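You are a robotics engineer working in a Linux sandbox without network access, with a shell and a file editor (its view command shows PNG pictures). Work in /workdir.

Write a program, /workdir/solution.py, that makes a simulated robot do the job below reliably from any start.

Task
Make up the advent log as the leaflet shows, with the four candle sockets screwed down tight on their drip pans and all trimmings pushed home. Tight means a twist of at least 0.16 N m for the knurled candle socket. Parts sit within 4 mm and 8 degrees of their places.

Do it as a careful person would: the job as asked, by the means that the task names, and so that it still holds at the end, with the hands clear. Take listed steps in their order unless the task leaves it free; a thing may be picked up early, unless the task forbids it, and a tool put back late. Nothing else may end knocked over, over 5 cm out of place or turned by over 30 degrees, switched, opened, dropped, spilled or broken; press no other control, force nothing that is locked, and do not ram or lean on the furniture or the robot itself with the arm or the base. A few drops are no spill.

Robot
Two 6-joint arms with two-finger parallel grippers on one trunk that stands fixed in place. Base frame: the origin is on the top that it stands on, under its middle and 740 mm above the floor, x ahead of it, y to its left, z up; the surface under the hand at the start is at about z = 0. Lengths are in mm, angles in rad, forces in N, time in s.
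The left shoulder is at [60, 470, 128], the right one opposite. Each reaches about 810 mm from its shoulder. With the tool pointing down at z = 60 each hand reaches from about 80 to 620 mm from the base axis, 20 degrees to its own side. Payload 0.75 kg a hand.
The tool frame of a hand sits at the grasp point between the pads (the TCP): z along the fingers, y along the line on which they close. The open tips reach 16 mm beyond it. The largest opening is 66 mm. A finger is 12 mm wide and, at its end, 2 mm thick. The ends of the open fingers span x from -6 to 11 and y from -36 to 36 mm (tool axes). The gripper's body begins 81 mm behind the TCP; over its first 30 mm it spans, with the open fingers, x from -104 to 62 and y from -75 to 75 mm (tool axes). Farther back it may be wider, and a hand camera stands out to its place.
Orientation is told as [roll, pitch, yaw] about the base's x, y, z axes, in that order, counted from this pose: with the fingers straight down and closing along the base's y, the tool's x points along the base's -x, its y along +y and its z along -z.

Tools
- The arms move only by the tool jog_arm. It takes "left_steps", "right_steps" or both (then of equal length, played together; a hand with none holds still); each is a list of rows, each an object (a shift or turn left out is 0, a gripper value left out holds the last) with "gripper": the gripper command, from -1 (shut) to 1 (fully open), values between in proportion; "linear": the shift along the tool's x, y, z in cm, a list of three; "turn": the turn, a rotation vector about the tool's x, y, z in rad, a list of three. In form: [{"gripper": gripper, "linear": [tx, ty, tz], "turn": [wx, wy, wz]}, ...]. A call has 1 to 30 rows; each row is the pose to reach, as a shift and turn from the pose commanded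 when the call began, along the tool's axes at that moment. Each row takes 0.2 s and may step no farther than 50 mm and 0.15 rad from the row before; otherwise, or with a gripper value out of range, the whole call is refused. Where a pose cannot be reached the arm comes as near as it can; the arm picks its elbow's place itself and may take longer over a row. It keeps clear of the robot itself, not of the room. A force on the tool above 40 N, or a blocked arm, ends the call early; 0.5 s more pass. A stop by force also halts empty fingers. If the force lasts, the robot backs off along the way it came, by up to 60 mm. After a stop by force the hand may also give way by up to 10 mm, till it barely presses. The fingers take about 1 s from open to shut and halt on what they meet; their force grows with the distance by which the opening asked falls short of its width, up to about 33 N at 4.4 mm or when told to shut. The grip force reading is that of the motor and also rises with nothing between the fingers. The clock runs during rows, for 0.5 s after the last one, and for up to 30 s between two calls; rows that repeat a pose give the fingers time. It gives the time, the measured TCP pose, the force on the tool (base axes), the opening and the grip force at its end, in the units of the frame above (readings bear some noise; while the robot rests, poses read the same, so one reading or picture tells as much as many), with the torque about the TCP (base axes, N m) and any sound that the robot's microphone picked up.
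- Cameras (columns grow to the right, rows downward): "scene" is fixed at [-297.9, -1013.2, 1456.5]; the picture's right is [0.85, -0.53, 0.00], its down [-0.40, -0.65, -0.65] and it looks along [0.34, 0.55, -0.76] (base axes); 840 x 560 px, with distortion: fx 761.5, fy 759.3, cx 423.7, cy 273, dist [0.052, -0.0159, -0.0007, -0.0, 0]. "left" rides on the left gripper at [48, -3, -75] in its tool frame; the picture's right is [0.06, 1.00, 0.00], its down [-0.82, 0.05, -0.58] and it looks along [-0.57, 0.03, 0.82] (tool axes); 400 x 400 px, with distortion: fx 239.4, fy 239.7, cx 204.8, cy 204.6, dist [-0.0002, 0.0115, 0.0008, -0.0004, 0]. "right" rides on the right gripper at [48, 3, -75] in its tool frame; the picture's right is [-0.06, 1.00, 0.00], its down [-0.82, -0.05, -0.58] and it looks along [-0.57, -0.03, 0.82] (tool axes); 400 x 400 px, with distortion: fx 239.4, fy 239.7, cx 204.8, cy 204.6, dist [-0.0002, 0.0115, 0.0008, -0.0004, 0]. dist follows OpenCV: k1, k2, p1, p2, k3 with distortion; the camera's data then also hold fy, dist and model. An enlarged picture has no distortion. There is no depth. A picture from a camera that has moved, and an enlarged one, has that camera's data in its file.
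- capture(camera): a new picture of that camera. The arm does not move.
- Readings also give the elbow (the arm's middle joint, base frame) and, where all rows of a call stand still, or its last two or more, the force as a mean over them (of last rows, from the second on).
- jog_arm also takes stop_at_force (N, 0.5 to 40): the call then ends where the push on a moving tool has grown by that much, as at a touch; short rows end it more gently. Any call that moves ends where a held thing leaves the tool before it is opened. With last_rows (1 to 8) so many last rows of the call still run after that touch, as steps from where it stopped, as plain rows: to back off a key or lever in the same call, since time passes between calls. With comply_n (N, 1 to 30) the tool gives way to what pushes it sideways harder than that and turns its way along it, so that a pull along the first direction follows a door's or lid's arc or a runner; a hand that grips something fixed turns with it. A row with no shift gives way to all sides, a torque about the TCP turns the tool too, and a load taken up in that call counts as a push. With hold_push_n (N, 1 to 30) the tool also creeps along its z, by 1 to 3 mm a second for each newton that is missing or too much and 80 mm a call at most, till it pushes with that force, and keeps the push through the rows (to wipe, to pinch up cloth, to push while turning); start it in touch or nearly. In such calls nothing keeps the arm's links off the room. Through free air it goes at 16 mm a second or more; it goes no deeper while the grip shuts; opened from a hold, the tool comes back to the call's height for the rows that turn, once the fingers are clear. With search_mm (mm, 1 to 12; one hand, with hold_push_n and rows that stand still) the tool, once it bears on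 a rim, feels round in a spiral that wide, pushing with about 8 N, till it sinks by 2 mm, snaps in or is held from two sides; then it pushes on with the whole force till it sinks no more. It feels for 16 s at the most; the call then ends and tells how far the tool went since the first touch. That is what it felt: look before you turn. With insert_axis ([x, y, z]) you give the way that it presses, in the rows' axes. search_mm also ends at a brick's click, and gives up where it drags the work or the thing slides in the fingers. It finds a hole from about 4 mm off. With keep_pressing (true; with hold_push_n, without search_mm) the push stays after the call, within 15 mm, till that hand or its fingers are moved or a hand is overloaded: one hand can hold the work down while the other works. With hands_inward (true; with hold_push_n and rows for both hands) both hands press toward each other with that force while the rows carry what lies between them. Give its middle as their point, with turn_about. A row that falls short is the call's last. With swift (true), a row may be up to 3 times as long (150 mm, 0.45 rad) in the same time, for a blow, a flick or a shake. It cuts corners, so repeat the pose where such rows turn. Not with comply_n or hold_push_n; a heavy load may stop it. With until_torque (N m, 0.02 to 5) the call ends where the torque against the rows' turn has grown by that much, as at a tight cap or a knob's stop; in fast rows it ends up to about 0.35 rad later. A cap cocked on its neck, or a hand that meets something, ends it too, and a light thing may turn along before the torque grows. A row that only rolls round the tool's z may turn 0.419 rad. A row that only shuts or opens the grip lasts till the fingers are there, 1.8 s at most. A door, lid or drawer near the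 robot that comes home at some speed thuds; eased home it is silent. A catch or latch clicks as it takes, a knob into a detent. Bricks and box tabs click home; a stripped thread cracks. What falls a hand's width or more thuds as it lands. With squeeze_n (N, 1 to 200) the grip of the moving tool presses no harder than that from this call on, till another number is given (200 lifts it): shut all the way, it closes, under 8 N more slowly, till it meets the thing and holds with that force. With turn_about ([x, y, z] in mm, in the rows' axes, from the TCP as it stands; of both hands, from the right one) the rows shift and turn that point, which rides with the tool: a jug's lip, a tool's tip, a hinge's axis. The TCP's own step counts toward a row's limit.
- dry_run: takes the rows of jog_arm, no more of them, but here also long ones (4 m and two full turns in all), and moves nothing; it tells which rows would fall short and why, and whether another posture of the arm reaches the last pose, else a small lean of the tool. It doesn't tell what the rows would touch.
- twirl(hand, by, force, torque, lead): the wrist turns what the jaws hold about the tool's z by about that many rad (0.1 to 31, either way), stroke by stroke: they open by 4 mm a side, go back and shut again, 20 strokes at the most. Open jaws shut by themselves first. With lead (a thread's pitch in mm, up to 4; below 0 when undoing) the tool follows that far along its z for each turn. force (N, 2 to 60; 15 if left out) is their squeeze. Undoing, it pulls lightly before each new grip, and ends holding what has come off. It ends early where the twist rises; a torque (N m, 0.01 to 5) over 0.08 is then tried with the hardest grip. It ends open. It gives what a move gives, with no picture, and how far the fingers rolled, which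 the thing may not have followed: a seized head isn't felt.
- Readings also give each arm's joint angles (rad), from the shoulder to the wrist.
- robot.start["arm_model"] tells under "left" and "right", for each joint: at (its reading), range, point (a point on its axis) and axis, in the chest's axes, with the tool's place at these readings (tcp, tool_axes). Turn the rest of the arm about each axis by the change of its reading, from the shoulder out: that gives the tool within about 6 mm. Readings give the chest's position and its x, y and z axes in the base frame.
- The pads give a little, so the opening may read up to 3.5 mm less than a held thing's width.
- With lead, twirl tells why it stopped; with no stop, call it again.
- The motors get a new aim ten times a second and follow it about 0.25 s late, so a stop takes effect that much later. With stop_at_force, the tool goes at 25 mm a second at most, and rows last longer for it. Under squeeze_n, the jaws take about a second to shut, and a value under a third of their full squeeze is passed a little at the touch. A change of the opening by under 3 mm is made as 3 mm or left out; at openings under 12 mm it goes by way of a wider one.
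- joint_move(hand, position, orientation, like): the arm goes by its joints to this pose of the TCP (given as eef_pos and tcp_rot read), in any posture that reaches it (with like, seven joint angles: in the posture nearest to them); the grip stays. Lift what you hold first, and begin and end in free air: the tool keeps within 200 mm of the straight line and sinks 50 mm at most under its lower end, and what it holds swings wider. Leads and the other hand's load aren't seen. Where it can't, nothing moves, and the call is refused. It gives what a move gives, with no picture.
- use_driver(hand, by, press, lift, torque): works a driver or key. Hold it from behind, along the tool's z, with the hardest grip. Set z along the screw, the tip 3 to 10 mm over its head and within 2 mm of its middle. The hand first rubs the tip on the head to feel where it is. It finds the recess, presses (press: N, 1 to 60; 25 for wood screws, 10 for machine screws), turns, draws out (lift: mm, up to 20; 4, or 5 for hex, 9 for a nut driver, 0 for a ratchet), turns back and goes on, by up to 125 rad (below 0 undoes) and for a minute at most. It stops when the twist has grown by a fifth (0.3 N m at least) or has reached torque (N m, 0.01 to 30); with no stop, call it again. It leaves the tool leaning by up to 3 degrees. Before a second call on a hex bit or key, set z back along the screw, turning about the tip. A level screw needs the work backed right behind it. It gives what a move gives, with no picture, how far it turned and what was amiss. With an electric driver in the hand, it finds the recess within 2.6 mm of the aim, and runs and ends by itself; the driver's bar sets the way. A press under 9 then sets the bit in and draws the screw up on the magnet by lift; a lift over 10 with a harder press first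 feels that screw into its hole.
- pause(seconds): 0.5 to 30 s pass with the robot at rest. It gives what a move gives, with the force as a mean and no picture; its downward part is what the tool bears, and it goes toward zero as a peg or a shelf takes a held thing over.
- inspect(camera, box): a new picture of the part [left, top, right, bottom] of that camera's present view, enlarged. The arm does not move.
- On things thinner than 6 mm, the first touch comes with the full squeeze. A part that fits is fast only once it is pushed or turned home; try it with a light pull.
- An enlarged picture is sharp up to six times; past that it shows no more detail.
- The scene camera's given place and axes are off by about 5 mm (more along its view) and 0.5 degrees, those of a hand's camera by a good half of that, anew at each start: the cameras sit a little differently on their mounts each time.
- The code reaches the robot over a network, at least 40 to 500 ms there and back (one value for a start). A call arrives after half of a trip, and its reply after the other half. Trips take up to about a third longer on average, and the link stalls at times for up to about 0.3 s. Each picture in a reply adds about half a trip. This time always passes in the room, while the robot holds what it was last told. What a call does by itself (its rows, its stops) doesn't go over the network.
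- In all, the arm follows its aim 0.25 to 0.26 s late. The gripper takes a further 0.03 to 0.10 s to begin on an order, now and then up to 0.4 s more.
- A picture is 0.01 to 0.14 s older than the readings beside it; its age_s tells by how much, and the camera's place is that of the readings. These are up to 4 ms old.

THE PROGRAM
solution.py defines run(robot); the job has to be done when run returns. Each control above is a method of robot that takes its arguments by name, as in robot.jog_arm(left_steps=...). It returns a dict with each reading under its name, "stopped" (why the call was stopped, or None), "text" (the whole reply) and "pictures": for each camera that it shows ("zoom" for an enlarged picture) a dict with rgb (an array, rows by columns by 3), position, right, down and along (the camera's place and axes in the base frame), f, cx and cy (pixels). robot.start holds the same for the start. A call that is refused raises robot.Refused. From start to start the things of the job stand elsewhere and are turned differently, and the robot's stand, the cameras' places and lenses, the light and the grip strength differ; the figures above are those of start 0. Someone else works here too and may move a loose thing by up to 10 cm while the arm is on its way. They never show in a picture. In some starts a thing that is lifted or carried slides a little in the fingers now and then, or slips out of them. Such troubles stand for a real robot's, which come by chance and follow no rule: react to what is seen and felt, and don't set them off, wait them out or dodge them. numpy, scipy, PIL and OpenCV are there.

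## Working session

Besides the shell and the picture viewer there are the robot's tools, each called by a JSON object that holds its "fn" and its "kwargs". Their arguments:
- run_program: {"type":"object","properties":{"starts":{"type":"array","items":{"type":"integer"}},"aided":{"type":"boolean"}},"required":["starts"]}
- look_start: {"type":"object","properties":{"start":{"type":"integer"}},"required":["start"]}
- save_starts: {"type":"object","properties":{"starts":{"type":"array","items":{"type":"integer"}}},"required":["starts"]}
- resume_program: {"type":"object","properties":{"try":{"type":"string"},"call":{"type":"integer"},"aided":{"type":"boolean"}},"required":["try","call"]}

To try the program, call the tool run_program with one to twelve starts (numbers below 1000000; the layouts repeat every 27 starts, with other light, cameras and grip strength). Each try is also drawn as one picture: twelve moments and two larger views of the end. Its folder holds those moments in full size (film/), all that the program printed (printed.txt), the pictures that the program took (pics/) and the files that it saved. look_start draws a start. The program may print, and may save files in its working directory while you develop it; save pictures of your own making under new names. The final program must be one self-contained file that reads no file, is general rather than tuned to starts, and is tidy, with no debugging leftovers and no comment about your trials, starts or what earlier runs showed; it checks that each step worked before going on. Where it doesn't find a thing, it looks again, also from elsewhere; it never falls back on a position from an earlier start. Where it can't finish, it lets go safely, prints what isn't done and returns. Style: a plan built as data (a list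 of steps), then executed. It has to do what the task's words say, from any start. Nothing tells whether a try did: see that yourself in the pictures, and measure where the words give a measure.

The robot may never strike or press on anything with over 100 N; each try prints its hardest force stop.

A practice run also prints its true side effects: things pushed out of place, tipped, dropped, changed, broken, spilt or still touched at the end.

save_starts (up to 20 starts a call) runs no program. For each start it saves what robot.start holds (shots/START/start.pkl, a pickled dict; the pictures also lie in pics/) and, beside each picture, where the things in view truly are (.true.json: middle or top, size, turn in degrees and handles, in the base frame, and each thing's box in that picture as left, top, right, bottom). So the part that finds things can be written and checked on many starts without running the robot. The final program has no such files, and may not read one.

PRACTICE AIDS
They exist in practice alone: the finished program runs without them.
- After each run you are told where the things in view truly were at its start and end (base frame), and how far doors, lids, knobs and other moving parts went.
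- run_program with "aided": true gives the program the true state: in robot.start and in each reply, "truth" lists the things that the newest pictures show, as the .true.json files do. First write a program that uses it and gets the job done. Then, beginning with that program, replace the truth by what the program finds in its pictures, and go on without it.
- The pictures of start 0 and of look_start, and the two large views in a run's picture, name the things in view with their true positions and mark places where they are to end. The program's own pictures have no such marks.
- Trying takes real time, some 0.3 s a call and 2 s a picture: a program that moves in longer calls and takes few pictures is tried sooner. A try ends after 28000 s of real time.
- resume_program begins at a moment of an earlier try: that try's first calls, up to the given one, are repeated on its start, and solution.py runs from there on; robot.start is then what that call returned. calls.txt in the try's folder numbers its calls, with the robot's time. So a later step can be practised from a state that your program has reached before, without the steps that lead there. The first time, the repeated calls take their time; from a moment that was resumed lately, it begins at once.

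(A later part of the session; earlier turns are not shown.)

View /workdir/v/m0.png

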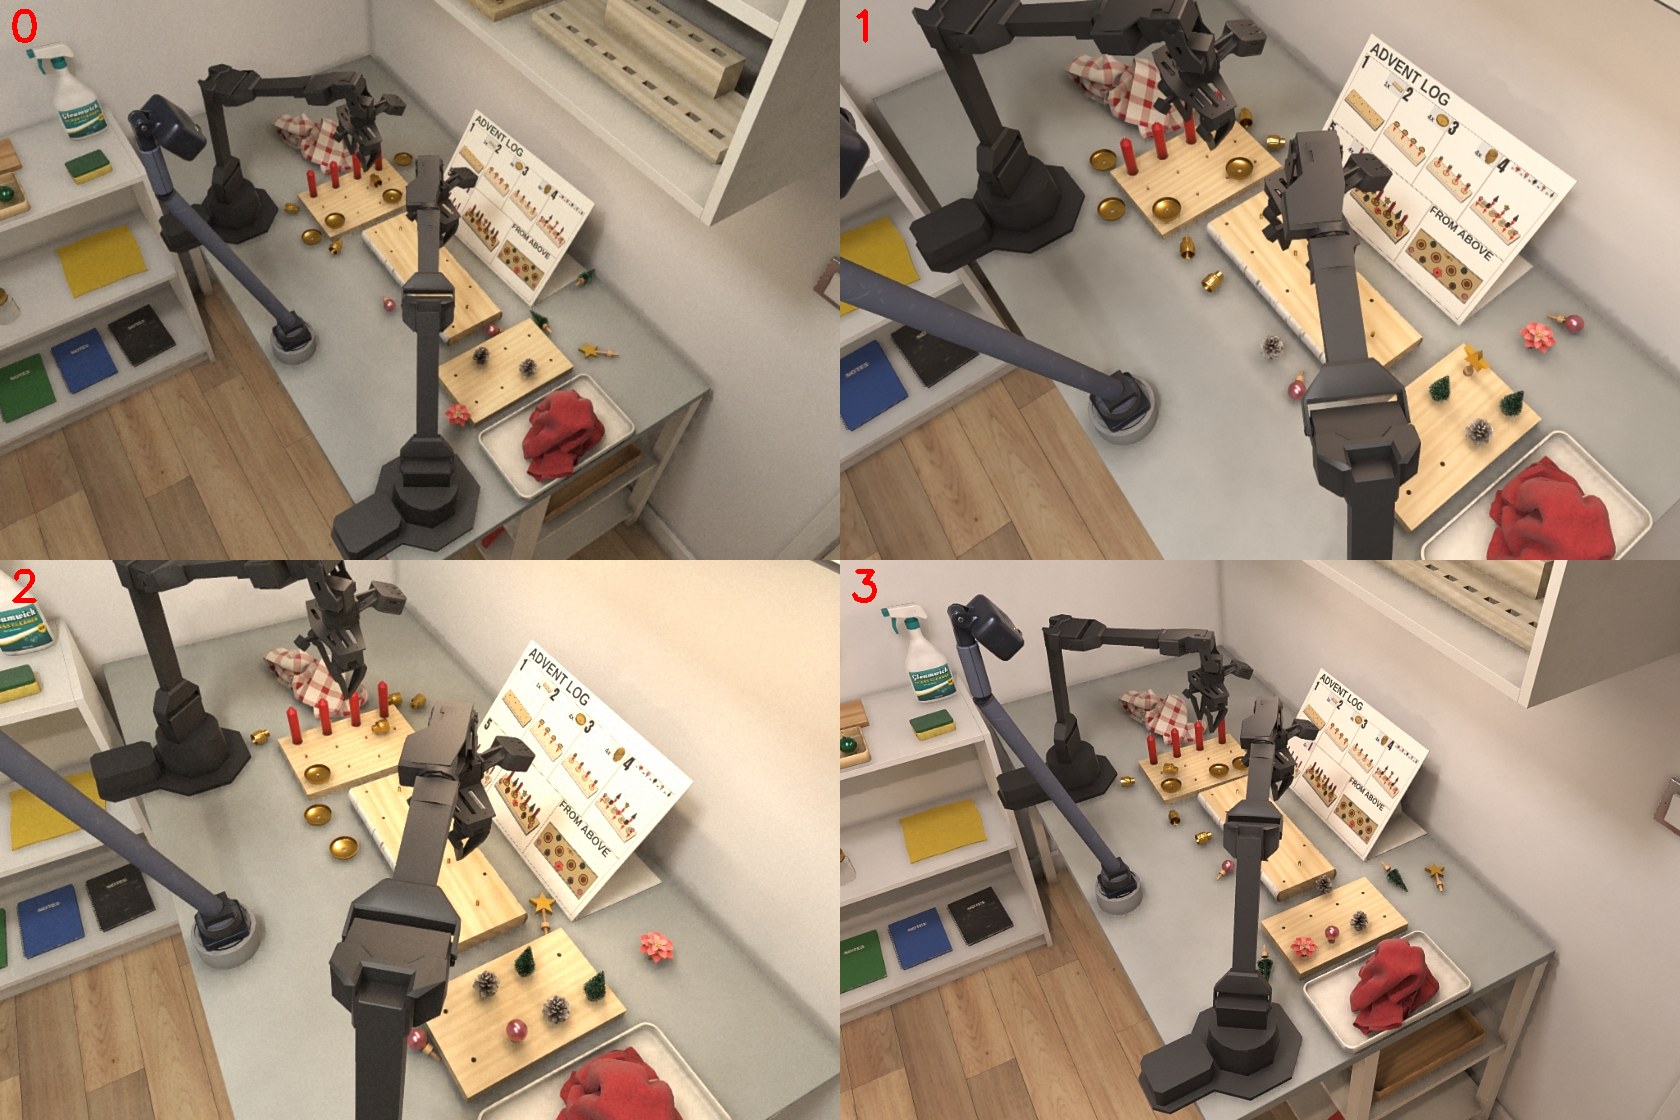

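View /workdir/v/m1.png

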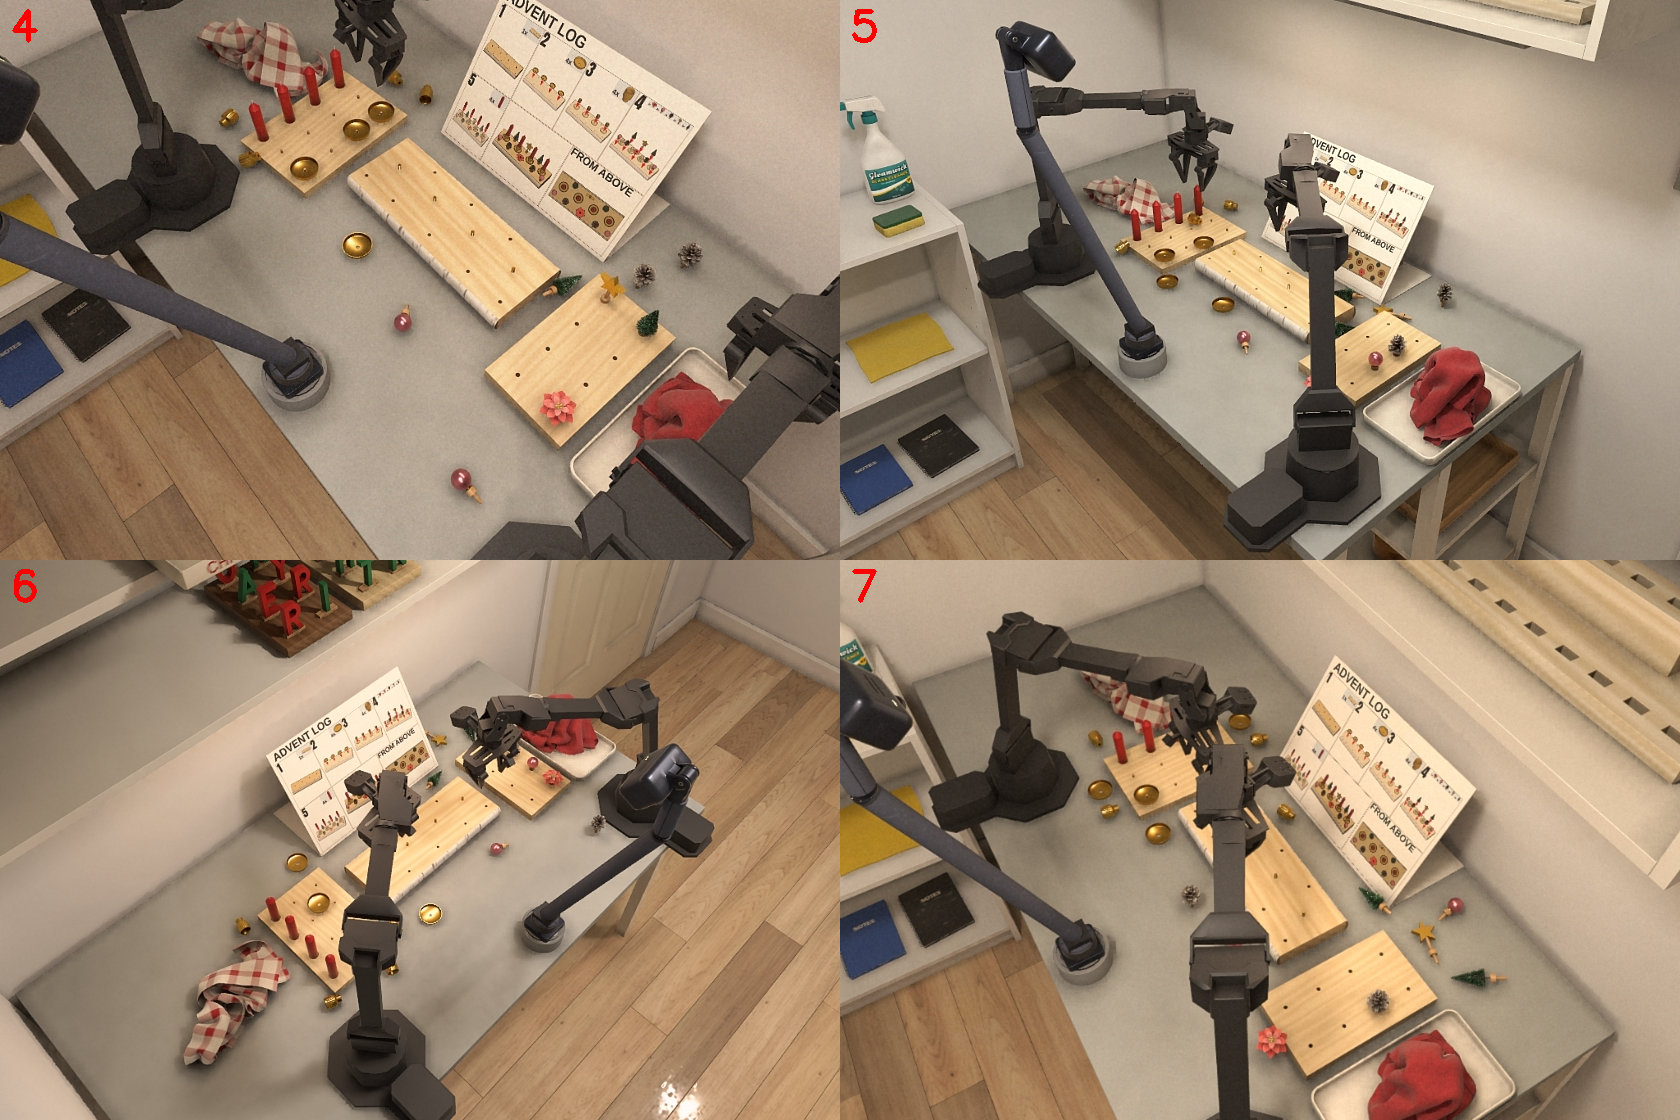

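```bash
cd /workdir; python3 -c "
import pickle, cv2, numpy as np
# top-down rectified views
def proj(p,P):
    d=P-p['position']; x=d@p['right'];y=d@p['down'];z=d@p['along']
    a,b=x/z,y/z; r=a*a+b*b;k=p['dist']
    s=1+k[0]*r+k[1]*r*r
    return p['f']*(a*s+2*k[2]*a*b+k[3]*(r+2*a*a))+p['cx'],p['fy']*(b*s+k[2]*(r+2*b*b)+2*k[3]*a*b)+p['cy']
ims=[]
for s in range(27):
    d=pickle.load(open(f'shots/{s}/start.pkl','rb'))
    p=d['pictures']['scene']
    X,Y=np.meshgrid(np.arange(800,-50,-2.),np.arange(650,-600,-2.),indexing='ij')
    u,v=proj(p,np.stack([X,Y,0*X+15],-1))
    im=cv2.remap(p['rgb'][:,:,::-1],u.astype('f'),v.astype('f'),cv2.INTER_CUBIC)
    cv2.putText(im,str(s),(10,40),0,1.4,(0,0,255),3)
    ims.append(im)
for k in range(3):
    a=ims[9*k:9*k+9]
    cv2.imwrite(f'v/t{k}.png',np.vstack([np.hstack(a[3*i:3*i+3]) for i in range(3)]))
"
python3 -c "
import json,collections
D=collections.defaultdict(list)
for s in range(27):
    d=json.load(open(f'shots/{s}/pics/000_scene.true.json'))
    for x in d['things']: D[x['name']].append((s,x['centre'],x['size'],x['tilt']))
for k,v in D.items():
    import numpy as np
    C=np.array([a[1] for a in v]); print(k,len(v),C.min(0),C.max(0),set(tuple(a[2]) for a in v),collections.Counter((a[3],a[1][2]) for a in v))
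"
```

```text
brass drip pan 106 [163.  20.   6.] [561. 509.  24.] {(54.0, 54.0, 11.0)} Counter({(0, 24.0): 60, (0, 6.0): 45, (35, 17.0): 1})
red advent candle 107 [241. 402.  56.] [480. 479.  56.] {(21.0, 21.0, 102.0)} Counter({(0, 56.0): 107})
mini fir tree 53 [ 181. -397.   14.] [700. -49.  54.] {(33.0, 33.0, 96.0)} Counter({(104, 14.0): 21, (0, 54.0): 17, (105, 14.0): 11, (39, 38.0): 1, (92, 16.0): 1, (91, 16.0): 1, (98, 15.0): 1})
gold star pick 27 [ 443. -389.    7.] [652. -85.  52.] {(46.0, 15.0, 92.0)} Counter({(92, 7.0): 20, (0, 52.0): 5, (90, 8.0): 1, (37, 38.0): 1})
pine cone pick 54 [  88. -378.   18.] [636.   4.  40.] {(37.0, 37.0, 68.0)} Counter({(0, 40.0): 28, (0, 34.0): 19, (90, 18.0): 2, (36, 29.0): 1, (118, 23.0): 1, (1, 40.0): 1, (38, 28.0): 1, (37, 28.0): 1})
pink bauble pick 52 [  90. -355.   11.] [671.  -6.  35.] {(30.0, 30.0, 58.0)} Counter({(73, 11.0): 35, (0, 35.0): 16, (41, 23.0): 1})
poinsettia pick 25 [  72. -366.   15.] [ 593. -232.   31.] {(52.0, 52.0, 49.0)} Counter({(0, 25.0): 14, (0, 31.0): 9, (58, 15.0): 2})
knurled candle socket 8 [180.  90.  14.] [526. 487.  32.] {(28.0, 28.0, 35.0)} Counter({(90, 14.0): 7, (90, 32.0): 1})
```

View /workdir/v/t1.png

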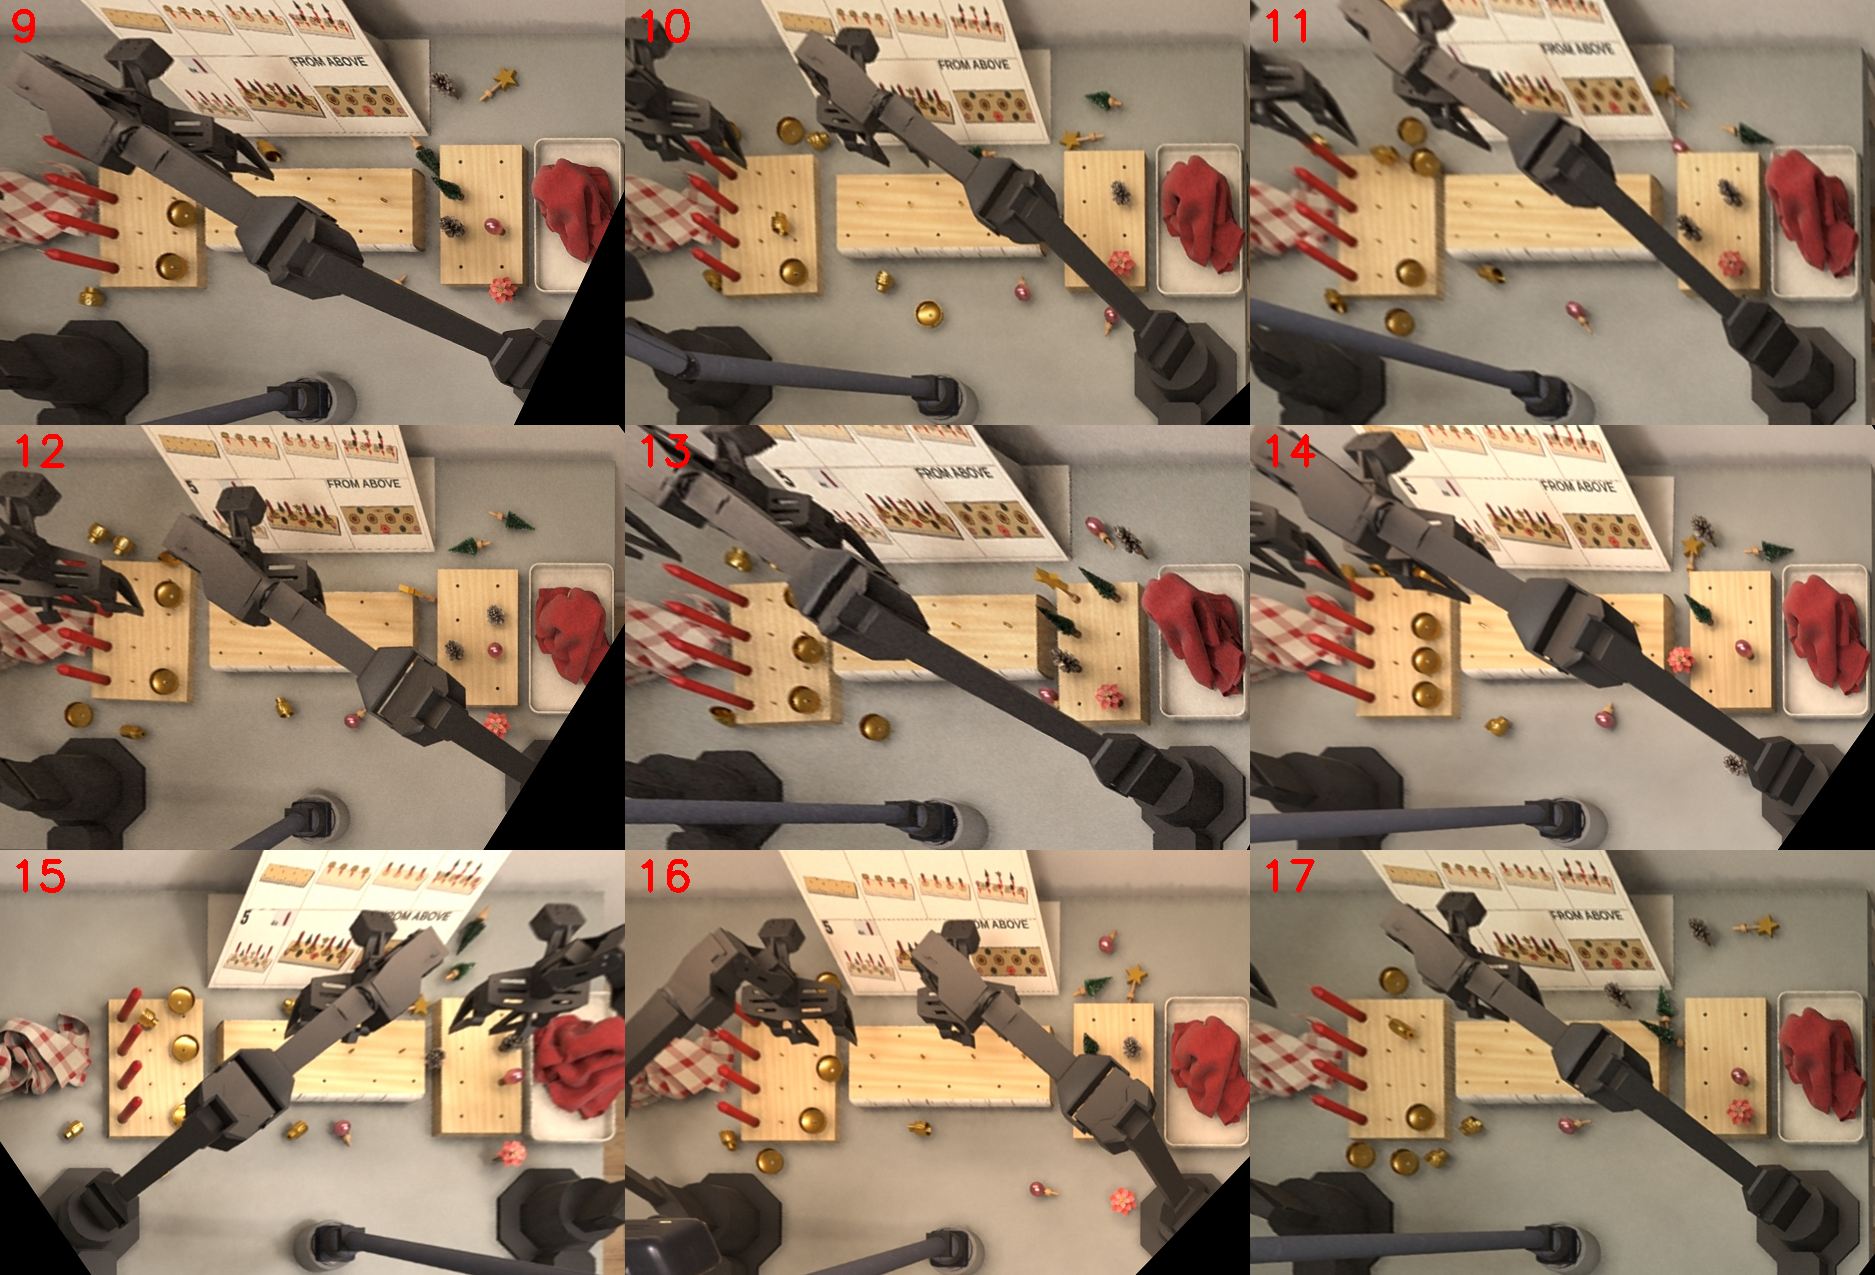

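View /workdir/v/t2.png

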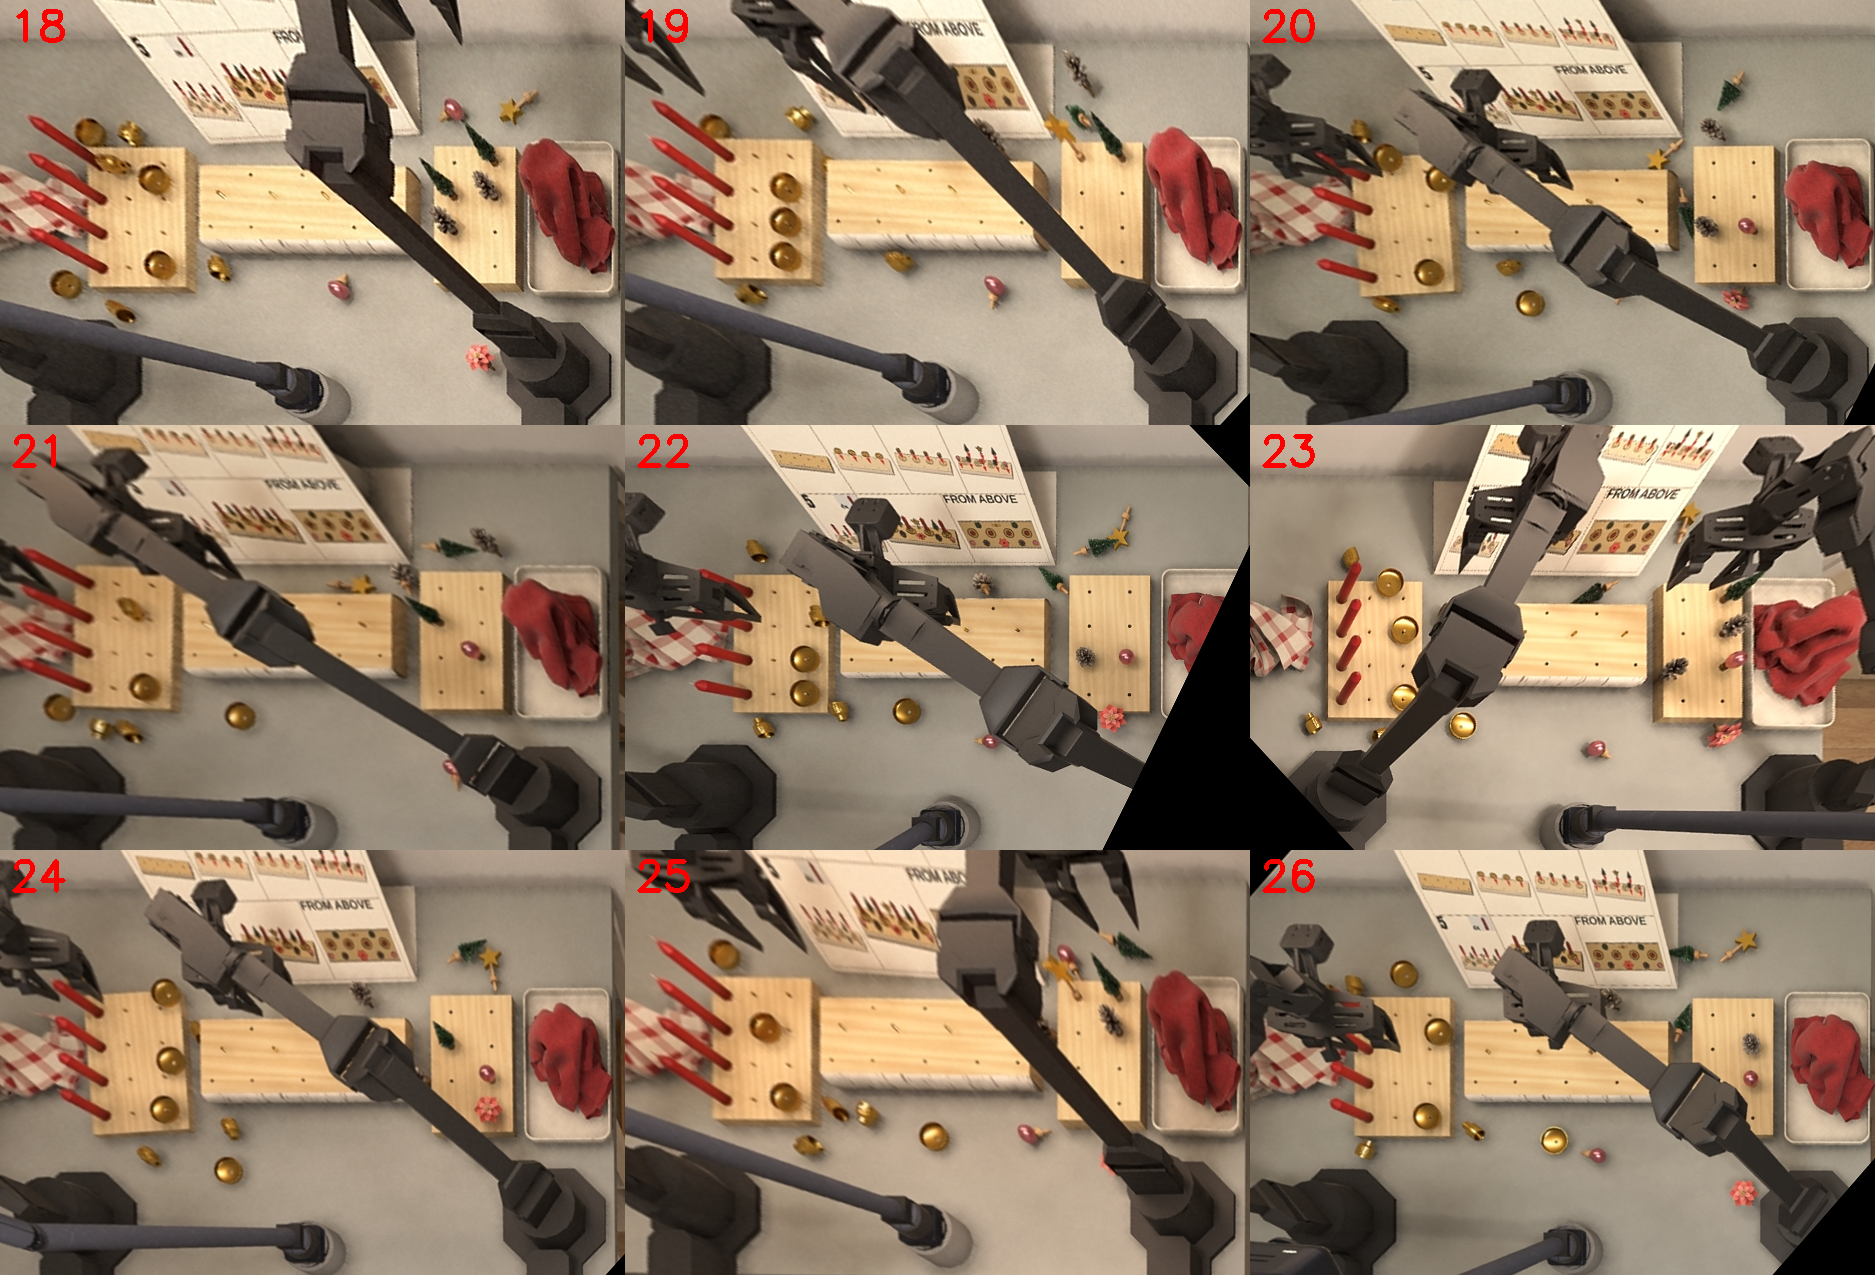

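```bash
cd /workdir; cat > solution.py <<'E'
import numpy as np, time, os, sys
def run(robot):
    print([m for m in dir(robot) if not m.startswith('_')], os.getcwd())
    t=time.time(); a=np.random.rand(1500,1500).astype('f'); [a@a for _ in range(5)]; print('mm',time.time()-t, os.cpu_count())
    for box in ([440,0,720,270],[470,0,620,120],[560,60,720,190],[440,80,600,200],[530,140,650,250],[340,130,570,330],[200,40,440,270],[480,230,720,450],[380,295,425,340],[535,385,580,430],[540,260,640,310],[630,230,710,350],[215,100,275,175],[380,65,440,115],[285,145,325,185]):
        r=robot.inspect(camera='scene',box=box)
        print({k:(v if k!='rgb' else v.shape) for k,v in r['pictures']['zoom'].items()})
    print(r['text'])
    print(r.keys())
    for t in r.get('truth',[]): print(t)
    r=robot.inspect(camera='left',box=[100,100,200,200])
    print({k:(v if k!='rgb' else v.shape) for k,v in r['pictures']['zoom'].items()})
    r=robot.inspect(camera='left',box=[0,0,400,400])
    print({k:(v if k!='rgb' else v.shape) for k,v in r['pictures']['zoom'].items()})
    r=robot.jog_arm(left_steps=[{'linear':[0,0,-2]}])
    print(r['text'], r['pictures'].keys())
    for t in r.get('truth',[]): print(t)
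    r=robot.capture(camera='left')
    print(r['text'], r['pictures'].keys())
    r=robot.dry_run(left_steps=[{'linear':[0,0,-2]},{'linear':[0,0,-62]}])
    print(r)
E
```

```text
(no output)
```

{"fn": "run_program", "kwargs": {"starts": [4], "aided": true}}

```text
start 4: the program ran to its end; ended at 4 s after 20 calls; force stops 0; side effects: none; picture: runs/004_start4/film.png
truly, at the start (base frame, mm): brass drip pan middle [253.0, 336.0, 24.0], turned -84.0 degrees; red advent candle middle [241.0, 459.0, 56.0], turned -84.0 degrees; brass drip pan middle [227.0, 141.0, 6.0], turned -180.0 degrees; red advent candle middle [309.0, 466.0, 56.0], turned -84.0 degrees; brass drip pan middle [388.0, 349.0, 24.0], turned -84.0 degrees; red advent candle middle [376.0, 472.0, 56.0], turned -84.0 degrees; brass drip pan middle [456.0, 356.0, 24.0], turned -84.0 degrees; red advent candle middle [444.0, 479.0, 56.0], turned -84.0 degrees; mini fir tree middle [466.0, -305.0, 54.0], turned -90.0 degrees; mini fir tree middle [441.0, -158.0, 14.0], turned 97.0 degrees; gold star pick middle [466.0, -225.0, 52.0], turned -90.0 degrees; pine cone pick middle [631.0, -264.0, 34.0], turned -6.0 degrees; pine cone pick middle [540.0, -240.0, 34.0], turned 88.0 degrees; pink bauble pick middle [198.0, -25.0, 11.0], turned -51.0 degrees; pink bauble pick middle [90.0, -297.0, 11.0], turned -177.0 degrees; poinsettia pick middle [262.0, -305.0, 31.0], turned -90.0 degrees
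truly, at the end (base frame, mm): brass drip pan middle [253.0, 336.0, 24.0], turned -84.0 degrees; red advent candle middle [241.0, 459.0, 56.0], turned -84.0 degrees; brass drip pan middle [227.0, 141.0, 6.0], turned -180.0 degrees; red advent candle middle [309.0, 466.0, 56.0], turned -84.0 degrees; brass drip pan middle [388.0, 349.0, 24.0], turned -84.0 degrees; red advent candle middle [376.0, 472.0, 56.0], turned -84.0 degrees; brass drip pan middle [456.0, 356.0, 24.0], turned -84.0 degrees; red advent candle middle [444.0, 479.0, 56.0], turned -84.0 degrees; mini fir tree middle [466.0, -305.0, 54.0], turned -90.0 degrees; mini fir tree middle [441.0, -158.0, 14.0], turned 97.0 degrees; gold star pick middle [466.0, -225.0, 52.0], turned -90.0 degrees; pine cone pick middle [631.0, -264.0, 34.0], turned -6.0 degrees; pine cone pick middle [540.0, -240.0, 34.0], turned 88.0 degrees; pink bauble pick middle [198.0, -25.0, 11.0], turned -51.0 degrees; pink bauble pick middle [90.0, -297.0, 11.0], turned -177.0 degrees; poinsettia pick middle [262.0, -305.0, 31.0], turned -90.0 degrees
st pose from here)', 'left hand would fall short': 'row 2 (row 2: joint 5 at its end (1 is at the shoulder); short by 491.0 mm and 0.0 rad; no clear posture reaches the last pose from here)', 'truth': [{'name': 'brass drip pan', 'centre': [253.0, 336.0, 24.0], 'size': [54.0, 54.0, 11.0], 'yaw': -84.0, 'tilt': 0, 'foot_top_z': [18.0, 29.0]}, {'name': 'red advent candle', 'centre': [241.0, 459.0, 56.0], 'size': [21.0, 21.0, 102.0], 'yaw': -84.0, 'tilt': 0, 'foot_top_z': [5.0, 107.0]}, {'name': 'brass drip pan', 'centre': [227.0, 141.0, 6.0], 'size': [54.0, 54.0, 11.0], 'yaw': -180.0, 'tilt': 0, 'foot_top_z': [0.0, 11.0]}, {'name': 'red advent candle', 'centre': [309.0, 466.0, 56.0], 'size':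 [21.0, 21.0, 102.0], 'yaw': -84.0, 'tilt': 0, 'foot_top_z': [5.0, 107.0]}, {'name': 'brass drip pan', 'centre': [388.0, 349.0, 24.0], 'size': [54.0, 54.0, 11.0], 'yaw': -84.0, 'tilt': 0, 'foot_top_z': [18.0, 29.0]}, {'name': 'red advent candle', 'centre': [376.0, 472.0, 56.0], 'size': [21.0, 21.0, 102.0], 'yaw': -84.0, 'tilt': 0, 'foot_top_z': [5.0, 107.0]}, {'name': 'brass drip pan', 'centre': [456.0, 356.0, 24.0], 'size': [54.0, 54.0, 11.0], 'yaw': -84.0, 'tilt': 0, 'foot_top_z': [18.0, 29.0]}, {'name': 'red advent candle', 'centre': [444.0, 479.0, 56.0], 'size': [21.0, 21.0, 102.0], 'yaw': -84.0, 'tilt': 0, 'foot_top_z': [5.0, 107.0]}, {'name': 'mini fir tree', 'centre': [466.0, -305.0, 54.0], 'size': [33.0, 33.0, 96.0], 'yaw': -90.0, 'tilt': 0, 'foot_top_z': [6.0, 102.0]}, {'name': 'mini fir tree', 'centre': [441.0, -158.0, 14.0], 'size': [33.0, 33.0, 96.0], 'yaw': 97.0, 'tilt': 104, 'foot_top_z': [-21.0, 48.0]}, {'name': 'gold star pick', 'centre': [466.0, -225.0, 52.0], 'size': [46.0, 15.0, 92.0], 'yaw': -90.0, 'tilt': 0, 'foot_top_z': [6.0, 98.0]}, {'name': 'pine cone pick', 'centre': [631.0, -264.0, 34.0], 'size': [37.0, 37.0, 68.0], 'yaw': -6.0, 'tilt': 0, 'foot_top_z': [0.0, 68.0]}, {'name': 'pine cone pick', 'centre': [540.0, -240.0, 34.0], 'size': [37.0, 37.0, 68.0], 'yaw': 88.0, 'tilt': 0, 'foot_top_z': [0.0, 68.0]}, {'name': 'pink bauble pick', 'centre': [198.0, -25.0, 11.0], 'size': [30.0, 30.0, 58.0], 'yaw': -51.0, 'tilt': 73, 'foot_top_z': [-12.0, 34.0]}, {'name': 'pink bauble pick', 'centre': [90.0, -297.0, 11.0], 'size': [30.0, 30.0, 58.0], 'yaw': -177.0, 'tilt': 73, 'foot_top_z': [-12.0, 34.0]}, {'name': 'poinsettia pick', 'centre': [262.0, -305.0, 31.0], 'size': [52.0, 52.0, 49.0], 'yaw': -90.0, 'tilt': 0, 'foot_top_z': [6.0, 55.0]}], 'pictures': {}}
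```

```bash
cd /workdir/runs/004_start4; ls . pics film; cat calls.txt; grep -v "^{'name" printed.txt | cut -c1-900; python3 -c "
import cv2,numpy as np,glob
f=sorted(glob.glob('pics/*zoom.png'))
print(f,[cv2.imread(x).shape for x in f])
"
```

```text
.:
calls.txt
film
film.png
pics
printed.txt
solution.py

film:
00_0s.png
01_0s.png
02_0s.png
03_0s.png
04_0s.png
05_0s.png
06_4s.png
07_4s.png
08_4s.png
09_4s.png
10_4s.png
11_4s.png

pics:
000_left.json
000_left.png
000_right.json
000_right.png
000_scene.json
000_scene.png
001_zoom.json
001_zoom.png
002_zoom.json
002_zoom.png
003_zoom.json
003_zoom.png
004_zoom.json
004_zoom.png
005_zoom.json
005_zoom.png
006_zoom.json
006_zoom.png
007_zoom.json
007_zoom.png
008_zoom.json
008_zoom.png
009_zoom.json
009_zoom.png
010_zoom.json
010_zoom.png
011_zoom.json
011_zoom.png
012_zoom.json
012_zoom.png
013_zoom.json
013_zoom.png
014_zoom.json
014_zoom.png
015_zoom.json
015_zoom.png
016_zoom.json
016_zoom.png
017_zoom.json
017_zoom.png
019_left.json
019_left.png
1 0.4 s inspect
2 0.5 s inspect
3 0.6 s inspect
4 0.8 s inspect
5 0.9 s inspect
6 1.1 s inspect
7 1.2 s inspect
8 1.4 s inspect
9 1.5 s inspect
10 1.6 s inspect
11 1.8 s inspect
12 1.9 s inspect
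13 2.1 s inspect
14 2.2 s inspect
15 2.4 s inspect
16 2.5 s inspect
17 2.6 s inspect
18 3.5 s jog_arm
19 3.6 s capture
20 3.7 s dry_run
['Refused', 'start'] /workdir/runs/004_start4
mm 0.29581332206726074 2
{'position': array([ -96. , -421.9,  969.6]), 'right': array([ 0.7541, -0.6568,  0.    ]), 'down': array([-0.5625, -0.6458, -0.5164]), 'along': array([ 0.3391,  0.3894, -0.8564]), 'f': 1340.0, 'cx': 94.6, 'cy': 570.2, 'age_s': 0.074, 'rgb': (564, 840, 3)}
{'position': array([ -96. , -421.9,  969.6]), 'right': array([ 0.7541, -0.6568,  0.    ]), 'down': array([-0.5625, -0.6458, -0.5164]), 'along': array([ 0.3391,  0.3894, -0.8564]), 'f': 3023.2, 'cx': -151.2, 'cy': 1286.2, 'age_s': 0.072, 'rgb': (564, 840, 3)}
{'position': array([ -96. , -421.9,  969.6]), 'right': array([ 0.7541, -0.6568,  0.    ]), 'down': array([-0.5625, -0.6458, -0.5164]), 'along': array([ 0.3391,  0.3894, -0.8564]), 'f': 2773.0, 'cx': -512.0, 'cy': 922.1, 'age_s': 0.079, 'rgb': (564, 840, 3)}
{'position': array([ -96. , -421.9,  969.6]), 'right': array([ 0.7541, -0.6568,  0.    ]), 'down': array([-0.5625, -0.6458, -0.5164]), 'along': array([ 0.3391,  0.3894, -0.8564]), 'f': 3002.5, 'cx': -31.8, 'cy': 907.3, 'age_s': 0.086, 'rgb': (564, 840, 3)}
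{'position': array([ -96. , -421.9,  969.6]), 'right': array([ 0.7541, -0.6568,  0.    ]), 'down': array([-0.5625, -0.6458, -0.5164]), 'along': array([ 0.3391,  0.3894, -0.8564]), 'f': 3268.5, 'cx': -428.6, 'cy': 681.4, 'age_s': 0.083, 'rgb': (564, 840, 3)}
{'position': array([ -96. , -421.9,  969.6]), 'right': array([ 0.7541, -0.6568,  0.    ]), 'down': array([-0.5625, -0.6458, -0.5164]), 'along': array([ 0.3391,  0.3894, -0.8564]), 'f': 1796.1, 'cx': 332.1, 'cy': 403.0, 'age_s': 0.101, 'rgb': (564, 840, 3)}
{'position': array([ -96. , -421.9,  969.6]), 'right': array([ 0.7541, -0.6568,  0.    ]), 'down': array([-0.5625, -0.6458, -0.5164]), 'along': array([ 0.3391,  0.3894, -0.8564]), 'f': 1570.0, 'cx': 673.7, 'cy': 571.5, 'age_s': 0.108, 'rgb': (564, 840, 3)}
{'position': array([ -96. , -421.9,  969.6]), 'right': array([ 0.7541, -0.6568,  0.    ]), 'down': array([-0.5625, -0.6458, -0.5164]), 'along': array([ 0.3391,  0.3894, -0.8564]), 'f': 1634.3, 'cx': -28.1, 'cy': 110.4, 'age_s': 0.069, 'rgb': (564, 840, 3)}
{'position': array([ -96. , -421.9,  969.6]), 'right': array([ 0.7541, -0.6568,  0.    ]), 'down': array([-0.5625, -0.6458, -0.5164]), 'along': array([ 0.3391,  0.3894, -0.8564]), 'f': 7966.8, 'cx': 685.1, 'cy': -275.6, 'age_s': 0.076, 'rgb': (564, 840, 3)}
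{'position': array([ -96. , -421.9,  969.6]), 'right': array([ 0.7541, -0.6568,  0.    ]), 'down': array([-0.5625, -0.6458, -0.5164]), 'along': array([ 0.3391,  0.3894, -0.8564]), 'f': 7995.8, 'cx': -1251.8, 'cy': -1404.1, 'age_s': 0.093, 'rgb': (564, 840, 3)}
{'position': array([ -96. , -421.9,  969.6]), 'right': array([ 0.7541, -0.6568,  0.    ]), 'down': array([-0.5625, -0.6458, -0.5164]), 'along': array([ 0.3391,  0.3894, -0.8564]), 'f': 5409.5, 'cx': -986.1, 'cy': 179.8, 'age_s': 0.09, 'rgb': (564, 840, 3)}
{'position': array([ -96. , -421.9,  969.6]), 'right': array([ 0.7541, -0.6568,  0.    ]), 'down': array([-0.5625, -0.6458, -0.5164]), 'along': array([ 0.3391,  0.3894, -0.8564]), 'f': 3004.6, 'cx': -732.6, 'cy': 201.9, 'age_s': 0.108, 'rgb': (564, 840, 3)}
{'position': array([ -96. , -421.9,  969.6]), 'right': array([ 0.7541, -0.6568,  0.    ]), 'down': array([-0.5625, -0.6458, -0.5164]), 'along': array([ 0.3391,  0.3894, -0.8564]), 'f': 4813.2, 'cx': 1761.3, 'cy': 1301.7, 'age_s': 0.115, 'rgb': (564, 840, 3)}
{'position': array([ -96. , -421.9,  969.6]), 'right': array([ 0.7541, -0.6568,  0.    ]), 'down': array([-0.5625, -0.6458, -0.5164]), 'along': array([ 0.3391,  0.3894, -0.8564]), 'f': 7255.7, 'cx': 575.6, 'cy': 2361.4, 'age_s': 0.076, 'rgb': (564, 840, 3)}
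{'position': array([ -96. , -421.9,  969.6]), 'right': array([ 0.7541, -0.6568,  0.    ]), 'down': array([-0.5625, -0.6458, -0.5164]), 'along': array([ 0.3391,  0.3894, -0.8564]), 'f': 8995.3, 'cx': 2090.2, 'cy': 1806.1, 'age_s': 0.083, 'rgb': (564, 840, 3)}
14.12 times; it has an f, cx and cy of its own
dict_keys(['stopped', 'text', '14.12 times; it has an f, cx and cy of its own', 'truth', 'pictures'])
{'position': array([342.7, 279.4, 300.7]), 'right': array([-0.0578,  0.9983,  0.0075]), 'down': array([0.8223, 0.0434, 0.5675]), 'along': array([ 0.5661,  0.0391, -0.8234]), 'f': 958.1, 'cx': 419.0, 'cy': 418.4, 'age_s': 0.036, 'rgb': (400, 400, 3)}
{'position': array([342.7, 279.4, 300.7]), 'right': array([-0.0578,  0.9983,  0.0075]), 'down': array([0.8223, 0.0434, 0.5675]), 'along': array([ 0.5661,  0.0391, -0.8234]), 'f': 240.7, 'cx': 204.3, 'cy': 204.8, 'age_s': 0.033, 'rgb': (400, 400, 3)}
time_s: 3.5
left_eef_pos: [389.3, 283.4, 242.8]
left_tcp_rot: [0.007, 0.014, 0.0]
left_wrist_force: [-7.1, 3.2, -5.6]
left_ft_torque: [-0.05, -0.22, 0.07]
left_finger_gap: 66.0
left_gripper_force: 0.0
left_joint angles: [0.515, 0.077, 0.0, 1.428, 0.0, 1.653, 0.515]
left_elbow: [132.0, 429.0, 423.0]
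right_eef_pos: [396.0, -469.8, 221.3]
right_tcp_rot: [-0.002, 0.012, 0.0]
right_wrist_force: [-3.2, -0.1, -3.3]
right_ft_torque: [-0.03, -0.23, -0.01]
right_finger_gap: 66.0
right_gripper_force: 0.1
right_joint angles: [0.002, -0.07, 0.0, 1.676, -0.002, 1.548, 0.002]
right_elbow: [99.1, -470.0, 430.9]
left joints allow a turn about the tool's z of: [3.491, -2.443]
chest position: [0.1, 0.1, 128.0]
chest axes: [[1.0, 0.0, 0.0], [0.0, 1.0, 0.0], [0.0, 0.0, 1.0]] dict_keys([])
taken dict_keys(['left'])
{'stopped': None, 'text': 'left hand would fall short: row 2 (row 2: joint 5 at its end (1 is at the shoulder); short by 491.0 mm and 0.0 rad; no clear posture reaches the last pose from here)', 'left hand would fall short': 'row 2 (row 2: joint 5 at its end (1 is at the shoulder); short by 491.0 mm and 0.0 rad; no clear posture reaches the last pose from here)', 'truth': [{'name': 'brass drip pan', 'centre': [253.0, 336.0, 24.0], 'size': [54.0, 54.0, 11.0], 'yaw': -84.0, 'tilt': 0, 'foot_top_z': [18.0, 29.0]}, {'name': 'red advent candle', 'centre': [241.0, 459.0, 56.0], 'size': [21.0, 21.0, 102.0], 'yaw': -84.0, 'tilt': 0, 'foot_top_z': [5.0, 107.0]}, {'name': 'brass drip pan', 'centre': [227.0, 141.0, 6.0], 'size': [54.0, 54.0, 11.0], 'yaw': -180.0, 'tilt': 0, 'foot_top_z': [0.0, 11.0]}, {'name': 'red advent candle', 'centre': [309.0, 466.0, 56.0], 'size': [21.0, 21.0, 102.0], 'yaw': 
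['pics/001_zoom.png', 'pics/002_zoom.png', 'pics/003_zoom.png', 'pics/004_zoom.png', 'pics/005_zoom.png', 'pics/006_zoom.png', 'pics/007_zoom.png', 'pics/008_zoom.png', 'pics/009_zoom.png', 'pics/010_zoom.png', 'pics/011_zoom.png', 'pics/012_zoom.png', 'pics/013_zoom.png', 'pics/014_zoom.png', 'pics/015_zoom.png', 'pics/016_zoom.png', 'pics/017_zoom.png'] [(564, 840, 3), (564, 840, 3), (564, 840, 3), (564, 840, 3), (564, 840, 3), (564, 840, 3), (564, 840, 3), (564, 840, 3), (564, 840, 3), (564, 840, 3), (564, 840, 3), (564, 840, 3), (564, 840, 3), (564, 840, 3), (564, 840, 3), (400, 400, 3), (400, 400, 3)]
```

```bash
cd /workdir; cat > mont.py <<'E'
import sys,cv2,numpy as np
def mont(ims,cols,w=None,labels=None):
    if w: ims=[cv2.resize(i,(w,int(i.shape[0]*w/i.shape[1])),interpolation=cv2.INTER_AREA if w<i.shape[1] else cv2.INTER_CUBIC) for i in ims]
    H=max(i.shape[0] for i in ims);W=max(i.shape[1] for i in ims)
    rows=(len(ims)+cols-1)//cols
    out=np.zeros((rows*H,cols*W,3),np.uint8)
    for k,i in enumerate(ims):
        i=i.copy()
        if labels: cv2.putText(i,str(labels[k]),(4,16),0,0.55,(0,255,0),2)
        out[k//cols*H:k//cols*H+i.shape[0],k%cols*W:k%cols*W+i.shape[1]]=i
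    return out
if __name__=='__main__':
    out,cols,w=sys.argv[1],int(sys.argv[2]),int(sys.argv[3])
    fs=sys.argv[4:]
    cv2.imwrite(out,mont([cv2.imread(f) for f in fs],cols,w,[f.split('/')[-1][:-4] for f in fs]))
E
P=runs/004_start4/pics; python3 mont.py v/a.png 2 0 $P/00{2,3,4,5}_zoom.png;  python3 mont.py v/b.png 3 600 $P/0{06,07,08,09,10,11,12,13,14}_zoom.png
```

```text
(no output)
```

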